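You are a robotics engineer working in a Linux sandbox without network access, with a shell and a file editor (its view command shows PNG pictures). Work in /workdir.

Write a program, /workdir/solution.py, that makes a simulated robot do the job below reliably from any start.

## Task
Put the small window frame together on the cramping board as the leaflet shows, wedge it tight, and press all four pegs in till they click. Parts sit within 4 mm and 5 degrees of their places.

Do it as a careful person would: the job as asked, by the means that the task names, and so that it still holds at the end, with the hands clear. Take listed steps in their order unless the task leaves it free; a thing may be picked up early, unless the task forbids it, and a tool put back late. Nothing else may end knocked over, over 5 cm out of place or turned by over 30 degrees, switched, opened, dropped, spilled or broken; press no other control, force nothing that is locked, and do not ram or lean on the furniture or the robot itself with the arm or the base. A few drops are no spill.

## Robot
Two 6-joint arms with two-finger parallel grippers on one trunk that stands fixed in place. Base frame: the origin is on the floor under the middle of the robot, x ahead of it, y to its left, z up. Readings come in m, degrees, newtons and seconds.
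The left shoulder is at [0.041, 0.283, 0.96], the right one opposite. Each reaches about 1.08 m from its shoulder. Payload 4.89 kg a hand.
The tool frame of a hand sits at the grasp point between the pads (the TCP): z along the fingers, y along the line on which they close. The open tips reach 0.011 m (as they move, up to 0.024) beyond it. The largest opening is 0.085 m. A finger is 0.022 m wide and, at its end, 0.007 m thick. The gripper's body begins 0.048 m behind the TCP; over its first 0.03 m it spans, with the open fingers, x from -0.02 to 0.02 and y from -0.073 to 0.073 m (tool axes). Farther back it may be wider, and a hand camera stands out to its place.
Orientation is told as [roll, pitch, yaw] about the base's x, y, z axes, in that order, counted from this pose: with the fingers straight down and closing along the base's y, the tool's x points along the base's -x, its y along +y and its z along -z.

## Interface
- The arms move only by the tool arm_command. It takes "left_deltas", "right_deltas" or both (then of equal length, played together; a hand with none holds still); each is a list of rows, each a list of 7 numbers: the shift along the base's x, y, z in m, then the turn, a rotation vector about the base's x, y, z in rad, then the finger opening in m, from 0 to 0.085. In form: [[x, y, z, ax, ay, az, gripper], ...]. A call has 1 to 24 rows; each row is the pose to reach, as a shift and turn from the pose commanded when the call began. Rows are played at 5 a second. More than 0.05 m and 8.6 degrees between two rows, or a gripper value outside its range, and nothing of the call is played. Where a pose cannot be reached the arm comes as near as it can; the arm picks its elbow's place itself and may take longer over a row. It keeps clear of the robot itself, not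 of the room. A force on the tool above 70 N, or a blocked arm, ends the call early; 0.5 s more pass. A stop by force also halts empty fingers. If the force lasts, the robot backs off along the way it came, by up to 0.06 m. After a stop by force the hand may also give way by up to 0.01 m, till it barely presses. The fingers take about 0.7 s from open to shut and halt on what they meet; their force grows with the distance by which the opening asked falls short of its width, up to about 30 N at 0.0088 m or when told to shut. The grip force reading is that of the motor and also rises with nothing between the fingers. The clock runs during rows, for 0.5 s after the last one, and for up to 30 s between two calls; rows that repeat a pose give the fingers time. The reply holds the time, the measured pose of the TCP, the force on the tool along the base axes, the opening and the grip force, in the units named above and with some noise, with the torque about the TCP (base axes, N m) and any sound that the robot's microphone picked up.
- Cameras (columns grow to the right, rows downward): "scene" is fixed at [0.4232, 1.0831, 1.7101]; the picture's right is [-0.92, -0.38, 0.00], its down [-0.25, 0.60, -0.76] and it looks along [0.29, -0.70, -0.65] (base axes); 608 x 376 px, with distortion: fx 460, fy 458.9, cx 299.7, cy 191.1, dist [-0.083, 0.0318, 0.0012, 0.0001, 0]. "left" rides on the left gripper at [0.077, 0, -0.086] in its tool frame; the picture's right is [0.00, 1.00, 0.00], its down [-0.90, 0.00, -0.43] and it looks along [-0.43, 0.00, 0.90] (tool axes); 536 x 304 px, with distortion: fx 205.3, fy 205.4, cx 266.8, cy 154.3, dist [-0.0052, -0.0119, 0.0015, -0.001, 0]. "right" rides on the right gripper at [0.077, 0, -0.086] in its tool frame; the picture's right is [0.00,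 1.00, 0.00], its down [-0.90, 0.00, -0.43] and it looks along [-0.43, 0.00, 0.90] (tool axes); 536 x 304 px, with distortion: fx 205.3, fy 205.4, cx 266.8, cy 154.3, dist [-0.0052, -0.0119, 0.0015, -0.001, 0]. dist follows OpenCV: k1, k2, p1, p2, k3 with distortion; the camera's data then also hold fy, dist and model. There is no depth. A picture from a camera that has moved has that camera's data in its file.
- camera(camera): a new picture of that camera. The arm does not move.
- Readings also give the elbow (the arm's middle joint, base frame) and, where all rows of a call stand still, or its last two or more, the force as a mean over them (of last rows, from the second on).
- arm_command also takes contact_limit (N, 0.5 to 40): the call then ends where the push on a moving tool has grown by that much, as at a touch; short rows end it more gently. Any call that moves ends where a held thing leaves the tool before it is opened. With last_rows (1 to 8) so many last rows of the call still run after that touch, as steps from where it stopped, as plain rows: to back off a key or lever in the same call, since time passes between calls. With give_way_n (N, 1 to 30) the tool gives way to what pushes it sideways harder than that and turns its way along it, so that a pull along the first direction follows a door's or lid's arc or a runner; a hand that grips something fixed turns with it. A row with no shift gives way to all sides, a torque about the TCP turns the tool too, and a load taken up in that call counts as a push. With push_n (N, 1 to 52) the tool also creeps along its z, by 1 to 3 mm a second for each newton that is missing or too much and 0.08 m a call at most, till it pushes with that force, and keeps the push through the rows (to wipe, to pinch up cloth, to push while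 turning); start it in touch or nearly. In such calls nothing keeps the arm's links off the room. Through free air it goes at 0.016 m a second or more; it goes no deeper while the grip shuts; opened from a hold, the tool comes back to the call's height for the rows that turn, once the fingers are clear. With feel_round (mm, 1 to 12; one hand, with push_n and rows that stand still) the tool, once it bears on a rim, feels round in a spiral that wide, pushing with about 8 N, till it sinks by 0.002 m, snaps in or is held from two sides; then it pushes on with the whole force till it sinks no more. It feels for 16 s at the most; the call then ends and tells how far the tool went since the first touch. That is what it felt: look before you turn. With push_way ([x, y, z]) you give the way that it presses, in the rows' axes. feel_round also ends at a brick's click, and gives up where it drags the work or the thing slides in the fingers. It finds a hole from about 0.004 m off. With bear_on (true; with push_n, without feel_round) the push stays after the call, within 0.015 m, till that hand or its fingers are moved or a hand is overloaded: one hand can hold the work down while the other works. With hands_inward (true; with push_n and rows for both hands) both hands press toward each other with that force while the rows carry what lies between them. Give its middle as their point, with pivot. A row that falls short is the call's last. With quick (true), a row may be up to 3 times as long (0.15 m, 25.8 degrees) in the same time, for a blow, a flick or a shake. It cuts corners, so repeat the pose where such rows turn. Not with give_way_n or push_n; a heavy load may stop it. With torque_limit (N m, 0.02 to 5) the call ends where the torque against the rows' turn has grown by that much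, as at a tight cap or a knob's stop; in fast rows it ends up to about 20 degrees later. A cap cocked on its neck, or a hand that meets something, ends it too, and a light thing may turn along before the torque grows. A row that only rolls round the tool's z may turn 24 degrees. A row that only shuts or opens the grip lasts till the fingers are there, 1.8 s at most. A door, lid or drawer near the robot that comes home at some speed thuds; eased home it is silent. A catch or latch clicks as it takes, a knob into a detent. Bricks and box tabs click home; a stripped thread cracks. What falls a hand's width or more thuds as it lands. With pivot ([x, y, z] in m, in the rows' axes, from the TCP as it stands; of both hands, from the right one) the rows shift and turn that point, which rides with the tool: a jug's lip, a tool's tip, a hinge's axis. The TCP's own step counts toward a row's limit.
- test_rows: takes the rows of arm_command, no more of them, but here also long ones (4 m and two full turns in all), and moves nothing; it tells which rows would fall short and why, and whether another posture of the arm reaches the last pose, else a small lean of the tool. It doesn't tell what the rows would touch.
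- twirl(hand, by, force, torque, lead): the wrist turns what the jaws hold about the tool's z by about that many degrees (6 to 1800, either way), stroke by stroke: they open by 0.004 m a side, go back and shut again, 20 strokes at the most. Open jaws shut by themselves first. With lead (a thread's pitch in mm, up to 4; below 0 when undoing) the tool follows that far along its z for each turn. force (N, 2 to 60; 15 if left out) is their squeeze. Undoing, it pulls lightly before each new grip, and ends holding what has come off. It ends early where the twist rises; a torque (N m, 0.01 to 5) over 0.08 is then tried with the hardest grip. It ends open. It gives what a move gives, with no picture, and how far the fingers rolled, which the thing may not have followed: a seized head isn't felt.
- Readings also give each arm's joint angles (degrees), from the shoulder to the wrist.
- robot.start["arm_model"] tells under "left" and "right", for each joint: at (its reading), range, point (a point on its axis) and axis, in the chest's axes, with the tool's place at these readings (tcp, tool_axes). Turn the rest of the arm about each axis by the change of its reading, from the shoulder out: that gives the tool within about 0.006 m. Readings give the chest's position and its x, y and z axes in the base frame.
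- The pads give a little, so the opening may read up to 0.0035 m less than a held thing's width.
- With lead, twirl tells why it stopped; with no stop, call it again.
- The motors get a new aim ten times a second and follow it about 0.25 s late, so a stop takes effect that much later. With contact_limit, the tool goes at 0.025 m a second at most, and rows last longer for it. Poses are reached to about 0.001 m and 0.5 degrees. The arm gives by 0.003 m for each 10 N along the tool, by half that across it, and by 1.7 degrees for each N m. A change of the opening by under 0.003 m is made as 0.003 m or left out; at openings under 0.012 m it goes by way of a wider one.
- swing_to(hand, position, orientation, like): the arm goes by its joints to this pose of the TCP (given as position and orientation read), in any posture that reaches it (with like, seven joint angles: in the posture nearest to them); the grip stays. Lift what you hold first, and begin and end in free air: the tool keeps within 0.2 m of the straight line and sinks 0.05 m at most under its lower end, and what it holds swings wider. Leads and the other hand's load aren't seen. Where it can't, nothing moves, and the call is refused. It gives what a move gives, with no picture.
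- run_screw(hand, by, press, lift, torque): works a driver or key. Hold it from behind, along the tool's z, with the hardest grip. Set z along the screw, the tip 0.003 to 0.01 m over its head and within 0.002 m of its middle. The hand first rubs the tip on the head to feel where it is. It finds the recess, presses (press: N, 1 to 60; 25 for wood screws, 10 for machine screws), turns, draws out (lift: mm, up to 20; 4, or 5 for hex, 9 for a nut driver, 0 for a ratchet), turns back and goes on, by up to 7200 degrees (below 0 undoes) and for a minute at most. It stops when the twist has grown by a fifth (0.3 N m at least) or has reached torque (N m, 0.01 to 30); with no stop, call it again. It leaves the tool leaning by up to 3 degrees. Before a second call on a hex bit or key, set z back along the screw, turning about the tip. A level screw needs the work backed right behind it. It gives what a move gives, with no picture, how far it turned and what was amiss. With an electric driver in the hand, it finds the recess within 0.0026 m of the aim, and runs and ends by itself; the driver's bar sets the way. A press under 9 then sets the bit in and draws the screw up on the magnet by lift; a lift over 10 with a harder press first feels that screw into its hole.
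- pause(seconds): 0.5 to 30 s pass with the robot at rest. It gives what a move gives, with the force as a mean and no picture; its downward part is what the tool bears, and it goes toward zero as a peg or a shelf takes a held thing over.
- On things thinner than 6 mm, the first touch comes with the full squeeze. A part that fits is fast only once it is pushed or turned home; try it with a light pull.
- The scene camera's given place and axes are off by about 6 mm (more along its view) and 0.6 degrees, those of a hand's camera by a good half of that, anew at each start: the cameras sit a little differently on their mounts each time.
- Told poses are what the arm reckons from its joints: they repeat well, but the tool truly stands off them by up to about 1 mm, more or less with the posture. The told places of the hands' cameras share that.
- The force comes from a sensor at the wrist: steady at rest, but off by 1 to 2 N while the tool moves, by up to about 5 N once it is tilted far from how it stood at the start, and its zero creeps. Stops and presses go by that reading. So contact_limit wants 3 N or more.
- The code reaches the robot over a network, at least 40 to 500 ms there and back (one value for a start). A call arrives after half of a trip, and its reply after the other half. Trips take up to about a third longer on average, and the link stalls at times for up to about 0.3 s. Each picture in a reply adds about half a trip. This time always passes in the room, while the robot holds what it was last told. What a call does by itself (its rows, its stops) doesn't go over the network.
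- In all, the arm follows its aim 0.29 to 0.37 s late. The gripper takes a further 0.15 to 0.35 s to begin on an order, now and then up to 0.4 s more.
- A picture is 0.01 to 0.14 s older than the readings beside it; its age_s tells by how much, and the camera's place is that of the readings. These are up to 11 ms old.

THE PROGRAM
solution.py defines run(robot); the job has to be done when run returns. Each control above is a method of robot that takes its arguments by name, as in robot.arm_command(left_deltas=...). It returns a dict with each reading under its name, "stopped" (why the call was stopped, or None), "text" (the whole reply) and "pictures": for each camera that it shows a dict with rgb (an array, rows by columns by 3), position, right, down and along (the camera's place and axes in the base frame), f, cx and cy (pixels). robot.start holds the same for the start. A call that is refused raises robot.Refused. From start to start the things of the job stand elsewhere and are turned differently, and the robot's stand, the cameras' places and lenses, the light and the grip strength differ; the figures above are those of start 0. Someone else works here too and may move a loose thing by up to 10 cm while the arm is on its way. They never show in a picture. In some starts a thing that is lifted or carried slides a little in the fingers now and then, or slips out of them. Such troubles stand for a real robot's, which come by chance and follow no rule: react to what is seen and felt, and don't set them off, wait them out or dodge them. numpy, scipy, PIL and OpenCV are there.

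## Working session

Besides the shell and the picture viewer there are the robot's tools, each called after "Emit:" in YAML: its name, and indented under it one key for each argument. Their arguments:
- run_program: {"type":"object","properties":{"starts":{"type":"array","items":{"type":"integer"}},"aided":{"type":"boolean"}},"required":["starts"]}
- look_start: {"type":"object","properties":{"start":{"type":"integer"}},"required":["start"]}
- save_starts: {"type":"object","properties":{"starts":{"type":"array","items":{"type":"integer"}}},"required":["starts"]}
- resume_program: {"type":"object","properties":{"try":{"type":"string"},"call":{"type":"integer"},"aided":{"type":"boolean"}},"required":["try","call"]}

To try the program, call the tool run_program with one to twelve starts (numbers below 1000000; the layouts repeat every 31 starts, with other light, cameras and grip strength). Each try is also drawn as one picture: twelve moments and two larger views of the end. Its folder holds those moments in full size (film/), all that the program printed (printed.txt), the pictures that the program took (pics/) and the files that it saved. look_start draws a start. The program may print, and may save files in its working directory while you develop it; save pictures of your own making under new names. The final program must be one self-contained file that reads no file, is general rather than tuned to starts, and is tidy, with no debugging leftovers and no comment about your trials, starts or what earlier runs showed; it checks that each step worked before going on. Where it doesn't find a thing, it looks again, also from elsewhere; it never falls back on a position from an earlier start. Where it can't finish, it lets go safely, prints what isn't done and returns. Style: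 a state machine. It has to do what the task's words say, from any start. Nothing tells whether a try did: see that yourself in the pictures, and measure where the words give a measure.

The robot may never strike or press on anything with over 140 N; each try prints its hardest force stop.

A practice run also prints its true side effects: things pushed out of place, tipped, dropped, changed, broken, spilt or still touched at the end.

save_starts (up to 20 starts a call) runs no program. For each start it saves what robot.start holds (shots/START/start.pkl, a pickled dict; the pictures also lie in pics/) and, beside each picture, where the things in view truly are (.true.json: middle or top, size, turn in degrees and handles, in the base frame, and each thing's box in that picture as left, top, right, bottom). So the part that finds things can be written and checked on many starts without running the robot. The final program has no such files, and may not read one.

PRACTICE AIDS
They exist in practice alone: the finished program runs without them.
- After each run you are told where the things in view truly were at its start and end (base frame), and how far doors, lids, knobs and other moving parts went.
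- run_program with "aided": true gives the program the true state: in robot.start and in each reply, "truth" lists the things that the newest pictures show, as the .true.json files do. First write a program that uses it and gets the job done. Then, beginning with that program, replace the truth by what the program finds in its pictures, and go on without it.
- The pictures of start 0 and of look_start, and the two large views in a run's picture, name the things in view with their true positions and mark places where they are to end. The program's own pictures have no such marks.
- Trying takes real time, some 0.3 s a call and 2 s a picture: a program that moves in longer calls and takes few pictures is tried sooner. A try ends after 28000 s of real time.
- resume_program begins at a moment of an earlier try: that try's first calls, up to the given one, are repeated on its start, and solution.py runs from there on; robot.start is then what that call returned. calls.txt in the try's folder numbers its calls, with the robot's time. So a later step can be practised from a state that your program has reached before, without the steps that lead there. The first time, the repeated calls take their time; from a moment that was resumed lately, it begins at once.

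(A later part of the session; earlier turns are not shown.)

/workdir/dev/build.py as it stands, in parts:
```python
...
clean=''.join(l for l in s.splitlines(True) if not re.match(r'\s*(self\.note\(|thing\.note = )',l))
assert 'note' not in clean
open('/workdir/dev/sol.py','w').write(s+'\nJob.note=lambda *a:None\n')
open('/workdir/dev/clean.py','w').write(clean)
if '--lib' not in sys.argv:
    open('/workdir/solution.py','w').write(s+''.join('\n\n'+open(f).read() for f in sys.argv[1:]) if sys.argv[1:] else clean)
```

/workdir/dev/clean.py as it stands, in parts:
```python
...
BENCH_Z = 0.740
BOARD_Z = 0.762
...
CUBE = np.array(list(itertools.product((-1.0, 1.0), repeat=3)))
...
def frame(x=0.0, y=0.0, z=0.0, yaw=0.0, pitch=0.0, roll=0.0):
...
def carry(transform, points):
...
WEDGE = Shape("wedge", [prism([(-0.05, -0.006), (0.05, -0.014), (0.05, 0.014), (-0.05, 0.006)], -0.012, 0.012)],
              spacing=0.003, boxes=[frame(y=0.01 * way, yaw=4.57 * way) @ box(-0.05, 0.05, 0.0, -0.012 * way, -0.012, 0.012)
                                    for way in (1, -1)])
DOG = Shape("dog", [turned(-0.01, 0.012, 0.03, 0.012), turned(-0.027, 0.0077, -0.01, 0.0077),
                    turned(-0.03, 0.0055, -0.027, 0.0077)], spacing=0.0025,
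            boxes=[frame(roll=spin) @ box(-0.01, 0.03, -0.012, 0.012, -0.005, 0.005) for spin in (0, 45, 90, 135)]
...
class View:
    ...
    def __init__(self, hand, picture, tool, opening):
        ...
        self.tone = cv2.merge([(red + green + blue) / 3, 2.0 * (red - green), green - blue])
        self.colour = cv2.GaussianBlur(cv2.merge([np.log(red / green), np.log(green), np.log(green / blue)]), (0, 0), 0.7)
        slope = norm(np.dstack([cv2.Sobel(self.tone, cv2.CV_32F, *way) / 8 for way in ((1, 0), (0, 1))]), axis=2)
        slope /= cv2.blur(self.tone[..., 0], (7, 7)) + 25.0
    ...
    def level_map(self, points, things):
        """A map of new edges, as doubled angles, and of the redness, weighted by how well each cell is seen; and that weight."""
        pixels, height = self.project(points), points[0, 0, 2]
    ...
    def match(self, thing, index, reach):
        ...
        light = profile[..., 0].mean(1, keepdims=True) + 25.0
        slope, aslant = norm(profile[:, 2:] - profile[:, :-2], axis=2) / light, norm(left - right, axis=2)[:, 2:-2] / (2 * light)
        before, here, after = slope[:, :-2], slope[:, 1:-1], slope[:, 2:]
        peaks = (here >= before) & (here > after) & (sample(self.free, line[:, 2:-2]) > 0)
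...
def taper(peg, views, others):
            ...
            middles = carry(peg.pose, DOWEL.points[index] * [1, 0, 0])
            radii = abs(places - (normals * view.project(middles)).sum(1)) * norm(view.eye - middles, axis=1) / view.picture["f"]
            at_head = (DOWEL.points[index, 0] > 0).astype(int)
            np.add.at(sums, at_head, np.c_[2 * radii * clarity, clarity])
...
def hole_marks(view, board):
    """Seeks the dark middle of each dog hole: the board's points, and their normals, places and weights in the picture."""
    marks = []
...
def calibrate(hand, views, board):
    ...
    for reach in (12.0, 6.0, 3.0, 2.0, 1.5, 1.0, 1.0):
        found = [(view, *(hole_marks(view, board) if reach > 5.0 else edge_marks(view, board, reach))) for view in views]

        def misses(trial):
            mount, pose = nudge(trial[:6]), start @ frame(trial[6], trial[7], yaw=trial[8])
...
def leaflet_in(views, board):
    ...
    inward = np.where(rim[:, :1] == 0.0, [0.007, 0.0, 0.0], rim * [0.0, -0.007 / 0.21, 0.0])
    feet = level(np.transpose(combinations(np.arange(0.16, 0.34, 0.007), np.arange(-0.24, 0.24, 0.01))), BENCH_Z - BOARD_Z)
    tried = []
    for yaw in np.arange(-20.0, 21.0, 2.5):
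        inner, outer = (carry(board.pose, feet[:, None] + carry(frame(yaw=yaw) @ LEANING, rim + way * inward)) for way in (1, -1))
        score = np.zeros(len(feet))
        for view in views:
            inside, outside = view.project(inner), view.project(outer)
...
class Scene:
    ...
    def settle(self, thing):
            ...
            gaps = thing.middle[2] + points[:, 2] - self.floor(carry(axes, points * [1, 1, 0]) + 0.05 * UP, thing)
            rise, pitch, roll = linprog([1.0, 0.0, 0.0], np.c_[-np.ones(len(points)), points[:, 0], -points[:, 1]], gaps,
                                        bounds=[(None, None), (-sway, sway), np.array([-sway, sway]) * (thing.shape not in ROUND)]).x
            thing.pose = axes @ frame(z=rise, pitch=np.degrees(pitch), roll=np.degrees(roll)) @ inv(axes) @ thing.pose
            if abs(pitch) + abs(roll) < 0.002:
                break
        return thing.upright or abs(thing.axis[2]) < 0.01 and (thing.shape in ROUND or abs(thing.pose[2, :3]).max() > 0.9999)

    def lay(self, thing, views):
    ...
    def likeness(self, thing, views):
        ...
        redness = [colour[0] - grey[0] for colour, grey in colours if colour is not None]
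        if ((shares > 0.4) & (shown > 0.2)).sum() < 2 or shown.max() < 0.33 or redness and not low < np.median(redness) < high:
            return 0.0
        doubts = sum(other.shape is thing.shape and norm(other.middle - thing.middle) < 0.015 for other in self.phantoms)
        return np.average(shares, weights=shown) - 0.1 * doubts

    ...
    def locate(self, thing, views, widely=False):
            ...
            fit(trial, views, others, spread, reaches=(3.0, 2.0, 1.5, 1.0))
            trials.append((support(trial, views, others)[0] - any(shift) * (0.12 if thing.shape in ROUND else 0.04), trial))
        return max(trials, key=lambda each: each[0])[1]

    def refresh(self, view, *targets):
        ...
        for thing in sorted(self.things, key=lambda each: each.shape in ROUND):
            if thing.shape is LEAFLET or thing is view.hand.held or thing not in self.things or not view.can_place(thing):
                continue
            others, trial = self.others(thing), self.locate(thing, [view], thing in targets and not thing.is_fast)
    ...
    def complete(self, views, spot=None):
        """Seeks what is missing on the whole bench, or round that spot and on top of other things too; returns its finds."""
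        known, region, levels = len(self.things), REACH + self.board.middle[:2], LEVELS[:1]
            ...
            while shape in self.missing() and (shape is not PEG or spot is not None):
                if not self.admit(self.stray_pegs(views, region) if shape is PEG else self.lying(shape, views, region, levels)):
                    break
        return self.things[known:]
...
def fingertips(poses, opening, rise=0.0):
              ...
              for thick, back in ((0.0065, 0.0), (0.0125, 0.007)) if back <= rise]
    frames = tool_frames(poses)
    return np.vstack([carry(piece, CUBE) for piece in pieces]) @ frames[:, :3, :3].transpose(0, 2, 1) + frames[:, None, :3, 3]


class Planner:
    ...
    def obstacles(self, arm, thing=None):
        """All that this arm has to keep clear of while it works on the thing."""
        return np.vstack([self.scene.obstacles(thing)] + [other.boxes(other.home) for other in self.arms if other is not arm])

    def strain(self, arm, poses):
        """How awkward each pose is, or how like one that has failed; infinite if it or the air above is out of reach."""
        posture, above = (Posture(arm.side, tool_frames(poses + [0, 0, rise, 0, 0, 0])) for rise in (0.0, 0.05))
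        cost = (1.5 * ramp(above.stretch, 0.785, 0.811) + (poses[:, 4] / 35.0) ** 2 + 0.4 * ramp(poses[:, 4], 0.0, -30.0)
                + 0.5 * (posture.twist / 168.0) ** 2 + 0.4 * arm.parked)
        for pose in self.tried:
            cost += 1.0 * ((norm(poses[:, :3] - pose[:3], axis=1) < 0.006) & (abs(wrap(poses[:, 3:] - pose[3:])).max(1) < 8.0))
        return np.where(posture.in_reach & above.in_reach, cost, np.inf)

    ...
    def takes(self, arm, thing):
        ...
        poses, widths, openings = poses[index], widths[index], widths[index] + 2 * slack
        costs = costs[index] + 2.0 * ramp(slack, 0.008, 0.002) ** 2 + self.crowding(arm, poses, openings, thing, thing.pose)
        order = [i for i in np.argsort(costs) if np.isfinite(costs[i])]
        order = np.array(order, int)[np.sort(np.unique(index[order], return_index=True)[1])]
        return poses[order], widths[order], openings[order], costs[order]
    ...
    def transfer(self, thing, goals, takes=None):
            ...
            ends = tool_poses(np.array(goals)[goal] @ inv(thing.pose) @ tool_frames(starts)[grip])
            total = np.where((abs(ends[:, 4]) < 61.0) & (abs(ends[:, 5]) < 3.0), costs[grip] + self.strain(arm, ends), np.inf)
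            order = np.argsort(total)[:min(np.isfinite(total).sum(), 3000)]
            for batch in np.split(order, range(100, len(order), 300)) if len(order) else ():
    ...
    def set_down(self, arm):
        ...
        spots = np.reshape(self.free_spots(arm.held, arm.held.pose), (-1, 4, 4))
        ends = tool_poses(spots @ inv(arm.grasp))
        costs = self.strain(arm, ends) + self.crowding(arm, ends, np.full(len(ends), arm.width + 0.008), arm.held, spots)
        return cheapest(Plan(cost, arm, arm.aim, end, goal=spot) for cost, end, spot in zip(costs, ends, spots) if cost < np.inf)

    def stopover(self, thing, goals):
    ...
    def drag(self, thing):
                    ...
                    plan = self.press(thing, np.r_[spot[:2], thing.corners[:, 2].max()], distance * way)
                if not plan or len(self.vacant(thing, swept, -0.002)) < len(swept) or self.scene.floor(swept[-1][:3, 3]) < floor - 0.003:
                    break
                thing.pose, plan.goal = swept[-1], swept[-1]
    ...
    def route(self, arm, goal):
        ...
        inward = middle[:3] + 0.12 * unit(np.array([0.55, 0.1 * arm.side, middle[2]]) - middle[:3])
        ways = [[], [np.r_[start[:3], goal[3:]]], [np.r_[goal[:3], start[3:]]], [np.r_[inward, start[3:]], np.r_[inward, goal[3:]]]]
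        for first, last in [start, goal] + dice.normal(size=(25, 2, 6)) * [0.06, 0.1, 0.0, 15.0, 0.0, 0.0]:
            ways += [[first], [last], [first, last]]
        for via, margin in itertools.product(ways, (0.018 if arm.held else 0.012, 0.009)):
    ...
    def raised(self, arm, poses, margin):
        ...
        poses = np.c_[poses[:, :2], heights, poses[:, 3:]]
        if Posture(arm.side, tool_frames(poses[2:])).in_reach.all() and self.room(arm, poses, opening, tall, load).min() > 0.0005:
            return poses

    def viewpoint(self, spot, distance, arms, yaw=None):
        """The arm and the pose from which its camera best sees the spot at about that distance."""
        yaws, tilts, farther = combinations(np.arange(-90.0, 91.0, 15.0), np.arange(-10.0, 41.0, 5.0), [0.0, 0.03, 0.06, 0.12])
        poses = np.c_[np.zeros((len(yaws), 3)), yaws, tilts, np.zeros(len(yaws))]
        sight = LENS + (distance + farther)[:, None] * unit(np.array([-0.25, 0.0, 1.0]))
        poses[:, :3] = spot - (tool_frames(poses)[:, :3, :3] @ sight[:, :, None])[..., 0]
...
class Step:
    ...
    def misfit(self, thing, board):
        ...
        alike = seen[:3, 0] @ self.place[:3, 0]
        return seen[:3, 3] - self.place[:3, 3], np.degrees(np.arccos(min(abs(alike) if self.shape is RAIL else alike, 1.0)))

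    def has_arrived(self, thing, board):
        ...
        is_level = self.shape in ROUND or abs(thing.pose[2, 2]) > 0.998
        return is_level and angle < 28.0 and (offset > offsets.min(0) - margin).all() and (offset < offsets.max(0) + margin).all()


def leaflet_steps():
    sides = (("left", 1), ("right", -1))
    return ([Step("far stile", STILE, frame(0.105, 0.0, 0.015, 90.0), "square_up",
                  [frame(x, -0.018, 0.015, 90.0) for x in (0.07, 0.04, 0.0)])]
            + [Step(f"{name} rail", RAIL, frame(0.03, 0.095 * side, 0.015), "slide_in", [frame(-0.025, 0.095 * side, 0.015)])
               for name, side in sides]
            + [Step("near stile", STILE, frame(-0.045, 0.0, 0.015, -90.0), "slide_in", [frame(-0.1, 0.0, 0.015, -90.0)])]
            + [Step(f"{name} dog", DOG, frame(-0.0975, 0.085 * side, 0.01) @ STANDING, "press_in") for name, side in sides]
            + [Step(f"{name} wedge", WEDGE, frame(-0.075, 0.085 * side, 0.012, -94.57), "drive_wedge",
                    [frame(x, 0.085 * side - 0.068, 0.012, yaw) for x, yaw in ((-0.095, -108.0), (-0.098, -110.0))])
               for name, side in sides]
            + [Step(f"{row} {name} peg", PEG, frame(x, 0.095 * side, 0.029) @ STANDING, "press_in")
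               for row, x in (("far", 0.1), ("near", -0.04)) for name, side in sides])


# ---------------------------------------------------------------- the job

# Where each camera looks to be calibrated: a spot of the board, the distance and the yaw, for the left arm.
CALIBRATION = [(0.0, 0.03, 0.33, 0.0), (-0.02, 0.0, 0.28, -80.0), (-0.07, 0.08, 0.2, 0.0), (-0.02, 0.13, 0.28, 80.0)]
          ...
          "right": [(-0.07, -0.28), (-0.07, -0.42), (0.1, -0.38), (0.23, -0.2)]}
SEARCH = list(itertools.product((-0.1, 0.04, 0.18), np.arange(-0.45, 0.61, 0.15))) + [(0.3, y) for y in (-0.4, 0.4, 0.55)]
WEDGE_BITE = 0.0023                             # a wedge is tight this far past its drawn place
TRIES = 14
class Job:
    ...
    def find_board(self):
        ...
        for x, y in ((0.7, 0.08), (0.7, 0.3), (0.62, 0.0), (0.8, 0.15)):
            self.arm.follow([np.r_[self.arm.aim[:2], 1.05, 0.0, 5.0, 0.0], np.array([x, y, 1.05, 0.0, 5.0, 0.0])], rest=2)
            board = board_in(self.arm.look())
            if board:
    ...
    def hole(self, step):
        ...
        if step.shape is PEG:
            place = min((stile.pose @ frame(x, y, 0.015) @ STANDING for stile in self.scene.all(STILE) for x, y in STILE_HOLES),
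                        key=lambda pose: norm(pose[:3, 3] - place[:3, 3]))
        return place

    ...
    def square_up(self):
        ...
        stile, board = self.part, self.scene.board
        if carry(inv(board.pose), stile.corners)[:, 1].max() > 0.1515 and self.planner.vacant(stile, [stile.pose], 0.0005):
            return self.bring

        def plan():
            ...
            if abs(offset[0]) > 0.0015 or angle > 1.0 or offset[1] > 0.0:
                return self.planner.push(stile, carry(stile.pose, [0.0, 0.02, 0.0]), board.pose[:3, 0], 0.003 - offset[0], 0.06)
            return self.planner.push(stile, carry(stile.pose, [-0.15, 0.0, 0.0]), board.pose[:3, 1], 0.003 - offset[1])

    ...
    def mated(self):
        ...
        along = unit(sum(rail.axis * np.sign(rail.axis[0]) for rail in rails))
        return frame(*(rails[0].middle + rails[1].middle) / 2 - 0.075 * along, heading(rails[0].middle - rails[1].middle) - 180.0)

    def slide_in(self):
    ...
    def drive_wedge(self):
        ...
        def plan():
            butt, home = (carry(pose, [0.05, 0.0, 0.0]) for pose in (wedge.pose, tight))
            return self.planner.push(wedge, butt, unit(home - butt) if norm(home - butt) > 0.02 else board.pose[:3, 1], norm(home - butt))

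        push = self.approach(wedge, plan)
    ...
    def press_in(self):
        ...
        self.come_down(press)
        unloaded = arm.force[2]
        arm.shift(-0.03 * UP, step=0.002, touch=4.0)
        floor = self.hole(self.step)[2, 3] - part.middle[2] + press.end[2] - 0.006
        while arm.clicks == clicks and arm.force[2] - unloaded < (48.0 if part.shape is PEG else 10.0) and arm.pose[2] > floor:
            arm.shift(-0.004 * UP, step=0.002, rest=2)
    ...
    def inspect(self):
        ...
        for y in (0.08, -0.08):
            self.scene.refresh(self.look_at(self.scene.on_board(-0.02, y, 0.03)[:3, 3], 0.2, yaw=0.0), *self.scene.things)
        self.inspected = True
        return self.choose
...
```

```bash
cd /workdir/dev && python - <<'E'
from ed import F
F(20).r('''              spacing=0.003, boxes=[frame(y=0.01 * way, yaw=4.57 * way) @ box(-0.05, 0.05, 0.0, -0.012 * way, -0.012, 0.012)
                                    for way in (1, -1)])
''','''              spacing=0.003,
              boxes=[frame(y=0.01 * way, yaw=4.57 * way) @ box(-0.05, 0.05, 0.0, -0.012 * way, -0.012, 0.012)
                     for way in (1, -1)])
''').w()
F(40).r('''        self.colour = cv2.GaussianBlur(cv2.merge([np.log(red / green), np.log(green), np.log(green / blue)]), (0, 0), 0.7)
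''','''        self.colour = cv2.GaussianBlur(np.log(cv2.merge([red / green, green, green / blue])), (0, 0), 0.7)
''').r('''"""A map of new edges, as doubled angles, and of the redness, weighted by how well each cell is seen; and that weight."""''',
'''"""Maps the new edges, as doubled angles, the redness and a one, each weighted by how well the cell is seen."""''').r(
'''        slope, aslant = norm(profile[:, 2:] - profile[:, :-2], axis=2) / light, norm(left - right, axis=2)[:, 2:-2] / (2 * light)
''','''        slope = norm(profile[:, 2:] - profile[:, :-2], axis=2) / light
        aslant = norm(left - right, axis=2)[:, 2:-2] / (2 * light)
''').r('''            radii = abs(places - (normals * view.project(middles)).sum(1)) * norm(view.eye - middles, axis=1) / view.picture["f"]
''','''            pixel_size = norm(view.eye - middles, axis=1) / view.picture["f"]
            radii = abs(places - (normals * view.project(middles)).sum(1)) * pixel_size
''').r('''"""Seeks the dark middle of each dog hole: the board's points, and their normals, places and weights in the picture."""''',
'''"""Seeks the dark middles of the dog holes: their points, and their normals, places and weights in the picture."""''').r(
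'''        found = [(view, *(hole_marks(view, board) if reach > 5.0 else edge_marks(view, board, reach))) for view in views]
''','''        found = [(view, *(hole_marks(view, board) if reach > 5.0 else edge_marks(view, board, reach)))
                 for view in views]
''').w()
F(50).r('''    feet = level(np.transpose(combinations(np.arange(0.16, 0.34, 0.007), np.arange(-0.24, 0.24, 0.01))), BENCH_Z - BOARD_Z)
''','''    feet = np.transpose(combinations(np.arange(0.16, 0.34, 0.007), np.arange(-0.24, 0.24, 0.01), [BENCH_Z - BOARD_Z]))
''').r('''        inner, outer = (carry(board.pose, feet[:, None] + carry(frame(yaw=yaw) @ LEANING, rim + way * inward)) for way in (1, -1))
''','''        inner, outer = (carry(board.pose, feet[:, None] + carry(frame(yaw=yaw) @ LEANING, rim + way * inward))
                        for way in (1, -1))
''').r('''            rise, pitch, roll = linprog([1.0, 0.0, 0.0], np.c_[-np.ones(len(points)), points[:, 0], -points[:, 1]], gaps,
                                        bounds=[(None, None), (-sway, sway), np.array([-sway, sway]) * (thing.shape not in ROUND)]).x
''','''            levers = np.c_[-np.ones(len(points)), points[:, 0], -points[:, 1]]
            bounds = [(None, None), (-sway, sway), (0.0, 0.0) if thing.shape in ROUND else (-sway, sway)]
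            rise, pitch, roll = linprog([1.0, 0.0, 0.0], levers, gaps, bounds=bounds).x
''').r('''        return thing.upright or abs(thing.axis[2]) < 0.01 and (thing.shape in ROUND or abs(thing.pose[2, :3]).max() > 0.9999)
''','''        is_on_a_face = thing.shape in ROUND or abs(thing.pose[2, :3]).max() > 0.9999
        return thing.upright or abs(thing.axis[2]) < 0.01 and is_on_a_face
''').r('''        if ((shares > 0.4) & (shown > 0.2)).sum() < 2 or shown.max() < 0.33 or redness and not low < np.median(redness) < high:
            return 0.0
        doubts = sum(other.shape is thing.shape and norm(other.middle - thing.middle) < 0.015 for other in self.phantoms)
''','''        is_off_colour = redness and not low < np.median(redness) < high
        if ((shares > 0.4) & (shown > 0.2)).sum() < 2 or shown.max() < 0.33 or is_off_colour:
            return 0.0
        doubts = sum(norm(other.middle - thing.middle) < 0.015 for other in self.phantoms if other.shape is thing.shape)
''').r('''            trials.append((support(trial, views, others)[0] - any(shift) * (0.12 if thing.shape in ROUND else 0.04), trial))
''','''            doubt = any(shift) * (0.12 if thing.shape in ROUND else 0.04)
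            trials.append((support(trial, views, others)[0] - doubt, trial))
''').r('''            if thing.shape is LEAFLET or thing is view.hand.held or thing not in self.things or not view.can_place(thing):
''','''            if thing.shape is LEAFLET or thing not in self.others(view.hand.held) or not view.can_place(thing):
''').r('''"""Seeks what is missing on the whole bench, or round that spot and on top of other things too; returns its finds."""''',
'''"""Seeks what is missing on the whole bench, or round the spot and on top of things too; returns its finds."""''').r(
'''                if not self.admit(self.stray_pegs(views, region) if shape is PEG else self.lying(shape, views, region, levels)):
''','''                found = self.stray_pegs(views, region) if shape is PEG else self.lying(shape, views, region, levels)
                if not self.admit(found):
''').w()
F(70).r('''    frames = tool_frames(poses)
    return np.vstack([carry(piece, CUBE) for piece in pieces]) @ frames[:, :3, :3].transpose(0, 2, 1) + frames[:, None, :3, 3]
''','''    corners, frames = np.vstack([carry(piece, CUBE) for piece in pieces]), tool_frames(poses)
    return corners @ frames[:, :3, :3].transpose(0, 2, 1) + frames[:, None, :3, 3]
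''').r('''        return np.vstack([self.scene.obstacles(thing)] + [other.boxes(other.home) for other in self.arms if other is not arm])
''','''        parked = [other.boxes(other.home) for other in self.arms if other is not arm]
        return np.vstack([self.scene.obstacles(thing), *parked])
''').r('''"""How awkward each pose is, or how like one that has failed; infinite if it or the air above is out of reach."""''',
'''"""How awkward each pose is, or how like one that failed; infinite if it or the air above is out of reach."""''').r(
'''        cost = (1.5 * ramp(above.stretch, 0.785, 0.811) + (poses[:, 4] / 35.0) ** 2 + 0.4 * ramp(poses[:, 4], 0.0, -30.0)
                + 0.5 * (posture.twist / 168.0) ** 2 + 0.4 * arm.parked)
        for pose in self.tried:
            cost += 1.0 * ((norm(poses[:, :3] - pose[:3], axis=1) < 0.006) & (abs(wrap(poses[:, 3:] - pose[3:])).max(1) < 8.0))
''','''        cost = (1.5 * ramp(above.stretch, 0.785, 0.811) + 0.5 * (posture.twist / 168.0) ** 2
                + (poses[:, 4] / 35.0) ** 2 + 0.4 * ramp(poses[:, 4], 0.0, -30.0) + 0.4 * arm.parked)
        for apart in (poses - pose for pose in self.tried):
            cost += (norm(apart[:, :3], axis=1) < 0.006) & (abs(wrap(apart[:, 3:])).max(1) < 8.0)
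''').r('''        costs = costs[index] + 2.0 * ramp(slack, 0.008, 0.002) ** 2 + self.crowding(arm, poses, openings, thing, thing.pose)
''','''        costs = costs[index] + 2.0 * ramp(slack, 0.008, 0.002) ** 2
        costs += self.crowding(arm, poses, openings, thing, thing.pose)
''').r('''            total = np.where((abs(ends[:, 4]) < 61.0) & (abs(ends[:, 5]) < 3.0), costs[grip] + self.strain(arm, ends), np.inf)
''','''            points_down = (abs(ends[:, 4]) < 61.0) & (abs(ends[:, 5]) < 3.0)
            total = np.where(points_down, costs[grip] + self.strain(arm, ends), np.inf)
''').r('''        ends = tool_poses(spots @ inv(arm.grasp))
        costs = self.strain(arm, ends) + self.crowding(arm, ends, np.full(len(ends), arm.width + 0.008), arm.held, spots)
        return cheapest(Plan(cost, arm, arm.aim, end, goal=spot) for cost, end, spot in zip(costs, ends, spots) if cost < np.inf)
''','''        ends, openings = tool_poses(spots @ inv(arm.grasp)), np.full(len(spots), arm.width + 0.008)
        costs = self.strain(arm, ends) + self.crowding(arm, ends, openings, arm.held, spots)
        return cheapest(Plan(cost, arm, arm.aim, end, goal=spot)
                        for cost, end, spot in zip(costs, ends, spots) if np.isfinite(cost))
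''').r('''                if not plan or len(self.vacant(thing, swept, -0.002)) < len(swept) or self.scene.floor(swept[-1][:3, 3]) < floor - 0.003:
''','''                would_fall = self.scene.floor(swept[-1][:3, 3]) < floor - 0.003
                if not plan or would_fall or len(self.vacant(thing, swept, -0.002)) < len(swept):
''').r('''        ways = [[], [np.r_[start[:3], goal[3:]]], [np.r_[goal[:3], start[3:]]], [np.r_[inward, start[3:]], np.r_[inward, goal[3:]]]]
''','''        ways = [[], [np.r_[start[:3], goal[3:]]], [np.r_[goal[:3], start[3:]]],
                [np.r_[inward, start[3:]], np.r_[inward, goal[3:]]]]
''').r('''        if Posture(arm.side, tool_frames(poses[2:])).in_reach.all() and self.room(arm, poses, opening, tall, load).min() > 0.0005:
            return poses
''','''        in_reach = Posture(arm.side, tool_frames(poses[2:])).in_reach.all()
        return poses if in_reach and self.room(arm, poses, opening, tall, load).min() > 0.0005 else None
''').r('''        yaws, tilts, farther = combinations(np.arange(-90.0, 91.0, 15.0), np.arange(-10.0, 41.0, 5.0), [0.0, 0.03, 0.06, 0.12])
''','''        yaws, tilts, farther = combinations(np.arange(-90.0, 91.0, 15.0), np.arange(-10.0, 41.0, 5.0),
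                                            [0.0, 0.03, 0.06, 0.12])
''').w()
F(80).r('''        return seen[:3, 3] - self.place[:3, 3], np.degrees(np.arccos(min(abs(alike) if self.shape is RAIL else alike, 1.0)))
''','''        angle = np.degrees(np.arccos(np.clip(abs(alike) if self.shape is RAIL else alike, -1.0, 1.0)))
        return seen[:3, 3] - self.place[:3, 3], angle
''').r('''        return is_level and angle < 28.0 and (offset > offsets.min(0) - margin).all() and (offset < offsets.max(0) + margin).all()
''','''        is_on_the_way = (offset > offsets.min(0) - margin).all() and (offset < offsets.max(0) + margin).all()
        return is_level and is_on_the_way and angle < 28.0
''').between('def leaflet_steps():','# ---------------------------------------------------------------- the job','''def leaflet_steps():
    sides = (("left", 0.095, 0.085), ("right", -0.095, -0.085))
    far_stile = Step("far stile", STILE, frame(0.105, 0.0, 0.015, 90.0), "square_up",
                     [frame(x, -0.018, 0.015, 90.0) for x in (0.07, 0.04, 0.0)])
    rails = [Step(f"{side} rail", RAIL, frame(0.03, y, 0.015), "slide_in", [frame(-0.025, y, 0.015)])
             for side, y, _ in sides]
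    near_stile = Step("near stile", STILE, frame(-0.045, 0.0, 0.015, -90.0), "slide_in",
                      [frame(-0.1, 0.0, 0.015, -90.0)])
    dogs = [Step(f"{side} dog", DOG, frame(-0.0975, y, 0.01) @ STANDING, "press_in") for side, _, y in sides]
    wedges = [Step(f"{side} wedge", WEDGE, frame(-0.075, y, 0.012, -94.57), "drive_wedge",
                   [frame(x, y - 0.068, 0.012, yaw) for x, yaw in ((-0.095, -108.0), (-0.098, -110.0))])
              for side, _, y in sides]
    pegs = [Step(f"{row} {side} peg", PEG, frame(x, y, 0.029) @ STANDING, "press_in")
            for row, x in (("far", 0.1), ("near", -0.04)) for side, y, _ in sides]
    return [far_stile, *rails, near_stile, *dogs, *wedges, *pegs]


''').r('''SEARCH = list(itertools.product((-0.1, 0.04, 0.18), np.arange(-0.45, 0.61, 0.15))) + [(0.3, y) for y in (-0.4, 0.4, 0.55)]
''','''SEARCH = [*itertools.product((-0.1, 0.04, 0.18), np.arange(-0.45, 0.61, 0.15)), (0.3, -0.4), (0.3, 0.4), (0.3, 0.55)]
''').r('''            self.arm.follow([np.r_[self.arm.aim[:2], 1.05, 0.0, 5.0, 0.0], np.array([x, y, 1.05, 0.0, 5.0, 0.0])], rest=2)
''','''            self.arm.follow([np.r_[spot, 1.05, 0.0, 5.0, 0.0] for spot in (self.arm.aim[:2], (x, y))], rest=2)
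''').r('''            place = min((stile.pose @ frame(x, y, 0.015) @ STANDING for stile in self.scene.all(STILE) for x, y in STILE_HOLES),
                        key=lambda pose: norm(pose[:3, 3] - place[:3, 3]))
''','''            seen = [stile.pose @ frame(x, y, 0.015) @ STANDING
                    for stile in self.scene.all(STILE) for x, y in STILE_HOLES]
            return min(seen, key=lambda pose: norm(pose[:3, 3] - place[:3, 3]))
''').r('''        if carry(inv(board.pose), stile.corners)[:, 1].max() > 0.1515 and self.planner.vacant(stile, [stile.pose], 0.0005):
''','''        ahead, leftward = board.pose[:3, :2].T
        is_past_the_stop = carry(inv(board.pose), stile.corners)[:, 1].max() > 0.1515
        if is_past_the_stop and self.planner.vacant(stile, [stile.pose], 0.0005):
''').r('''carry(stile.pose, [0.0, 0.02, 0.0]), board.pose[:3, 0], 0.003''','''carry(stile.pose, [0.0, 0.02, 0.0]), ahead, 0.003''').r(
'''carry(stile.pose, [-0.15, 0.0, 0.0]), board.pose[:3, 1], 0.003''','''carry(stile.pose, [-0.15, 0.0, 0.0]), leftward, 0.003''').r(
'''        return frame(*(rails[0].middle + rails[1].middle) / 2 - 0.075 * along, heading(rails[0].middle - rails[1].middle) - 180.0)
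''','''        left, right = (rail.middle for rail in rails)
        return frame(*(left + right) / 2 - 0.075 * along, heading(left - right) - 180.0)
''').r('''            return self.planner.push(wedge, butt, unit(home - butt) if norm(home - butt) > 0.02 else board.pose[:3, 1], norm(home - butt))
''','''            travel = norm(home - butt)
            return self.planner.push(wedge, butt, unit(home - butt) if travel > 0.02 else board.pose[:3, 1], travel)
''').r('''        unloaded = arm.force[2]
''','''        hardest = arm.force[2] + (48.0 if part.shape is PEG else 10.0)
''').r('''arm.force[2] - unloaded < (48.0 if part.shape is PEG else 10.0) and''','''arm.force[2] < hardest and''').r(
'''            self.scene.refresh(self.look_at(self.scene.on_board(-0.02, y, 0.03)[:3, 3], 0.2, yaw=0.0), *self.scene.things)
''','''            view = self.look_at(self.scene.on_board(-0.02, y, 0.03)[:3, 3], 0.2, yaw=0.0)
            self.scene.refresh(view, *self.scene.things)
''').w()
E
python build.py --lib; awk 'length>120 {print FILENAME":"FNR": "length}' clean.py
python - <<'E'
import ast,re,collections
s=open('/workdir/dev/clean.py').read(); t=ast.parse(s)
words=collections.Counter(re.findall(r'\w+',s))
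print([w for n in ast.walk(t) for w in ([n.name] if isinstance(n,(ast.FunctionDef,ast.ClassDef)) else [n.id] if isinstance(n,ast.Name) and isinstance(n.ctx,ast.Store) else [n.attr] if isinstance(n,ast.Attribute) and isinstance(n.ctx,ast.Store) else []) if words[w]<2])
for f in ast.walk(t):
    if isinstance(f,ast.FunctionDef):
        st={n.id for n in ast.walk(f) if isinstance(n,ast.Name) and isinstance(n.ctx,ast.Store)}|{a.arg for a in f.args.args}
        ld={n.id for n in ast.walk(f) if isinstance(n,ast.Name) and isinstance(n.ctx,ast.Load)}
        u=st-ld-{'_','self'}
        if u: print(f.name,u)
import sys; sys.path.insert(0,'.')
import before_fmt as A, clean as B, numpy as np
for a,b in zip(A.leaflet_steps(),B.leaflet_steps()):
    assert a.name==b.name and np.allclose(a.place,b.place) and np.allclose(a.lanes,b.lanes) and a.seat==b.seat
assert np.allclose(A.SEARCH,B.SEARCH); print('ok',len(s.splitlines()))
E
```

```text
[]
ok 1938
```

```bash
cd /workdir/dev; grep -n "self.steps\[" ../src/80_job.py
```

```text
271:                self.part.is_fast = self.steps[7].done
287:        leeway = 2.0 if self.steps[6].done and step.done or step.tries > 5 else 1.0
290:        if step.shape is RAIL and self.steps[3].done:
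296:        aside = 0.0016 * leeway if step is self.steps[0] else max(0.0016 * leeway, 0.0025)
428:        far, *rails = (self.part_at(step) for step in self.steps[:3])
430:            pose = far.pose @ inv(self.steps[0].place) @ self.step.place
```

View /workdir/start0/pics/000_scene.png

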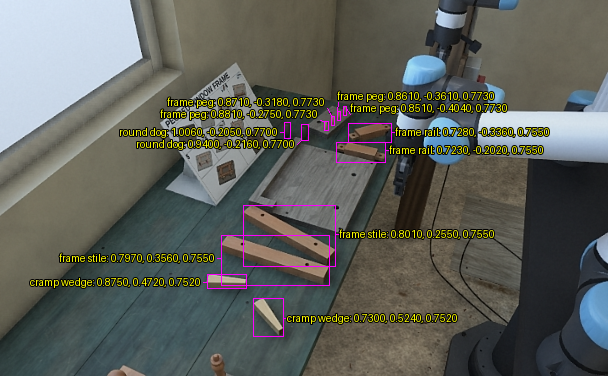

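```bash
cd /workdir/dev && python - <<'E'
from ed import F
f=F(80)
f.r('''        self.steps = leaflet_steps()
''','''        self.steps = leaflet_steps()
        self.named = {step.name: step for step in self.steps}
''').r('self.steps[7].done','self.named["right wedge"].done').r('self.steps[6].done','self.named["left wedge"].done').r('self.steps[3].done','self.named["near stile"].done')
f.r('step is self.steps[0] else','step.name == "far stile" else')
f.r('''        far, *rails = (self.part_at(step) for step in self.steps[:3])
''','''        far, *rails = (self.part_at(self.named[name]) for name in ("far stile", "left rail", "right rail"))
''').r('inv(self.steps[0].place)','inv(self.named["far stile"].place)')
f.r('''    def is_seated(self, step, part):
''','''    def is_seated(self, step, part):
        """Whether the part sits as it should. One that is cramped already is given more leeway."""
''')
f.w()
E
python build.py && awk 'length>120' ../solution.py | wc -l; cmp clean.py ../solution.py; grep -n "#" ../solution.py | cut -c1-140; grep -n "open(\|truth\|pickle\|print(" ../solution.py
```

```text
0
27:# ---------------------------------------------------------------- geometry
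127:# ---------------------------------------------------------------- shapes
281:# ---------------------------------------------------------------- the robot's shape
284:PAD = 0.011                                     # half the width of a finger
285:LENS = np.array([0.077, 0.0, -0.086])           # the camera, in the tool frame
339:# ---------------------------------------------------------------- vision
341:CELL = 0.002                                    # the size of a cell in the maps of the bench
343:# How freely a fit may shift and turn a thing.
606:# ---------------------------------------------------------------- what lies on the bench
612:# How each shape can rest on a flat top, and the steps in which its turn is sought.
620:# How a part that has fallen may lie besides: on its side.
624:# The range of each shape's redness, counted from that of the grey board.
627:# The holes in which a thing may stand: its shape, what they are in, their places, and the height of its middle.
631:# The heights at which things come to lie: on the bench, on the board and on the frame.
633:# In the board's frame: the part of the bench that is in reach, the bench top, the post and the work further left.
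952:# ---------------------------------------------------------------- one arm
1077:# ---------------------------------------------------------------- planning
1079:# Where along its length each part may be taken, the best place first.
1083:OVER_ALL = 0.855                                # with the TCP this high, the fingers pass over every part
1085:# Spots of the bench, in the board's frame, where a part may be put down to be taken anew.
1087:PAD_POINT = 0.008                               # the middle of a grip lies this far back from the fingertips
1403:# ---------------------------------------------------------------- the leaflet's steps
1446:# ---------------------------------------------------------------- the job
1448:# Where each camera looks to be calibrated: a spot of the board, the distance and the yaw, for the left arm.
1450:# Spots of the bench to look at, in the board's frame.
1454:WEDGE_BITE = 0.0023                             # a wedge is tight this far past its drawn place
1479:    # ------------------------------------------------------------ moving and looking
1611:    # ------------------------------------------------------------ states
1475:                print(f"{self.step.name if self.step else 'survey'}: {trouble}")
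1934:                print(f"the {arm.name} arm stays where it is: {trouble}")
1936:        print("Not done: " + ", ".join(undone) if undone else "The frame is together, wedged and pegged.")
```

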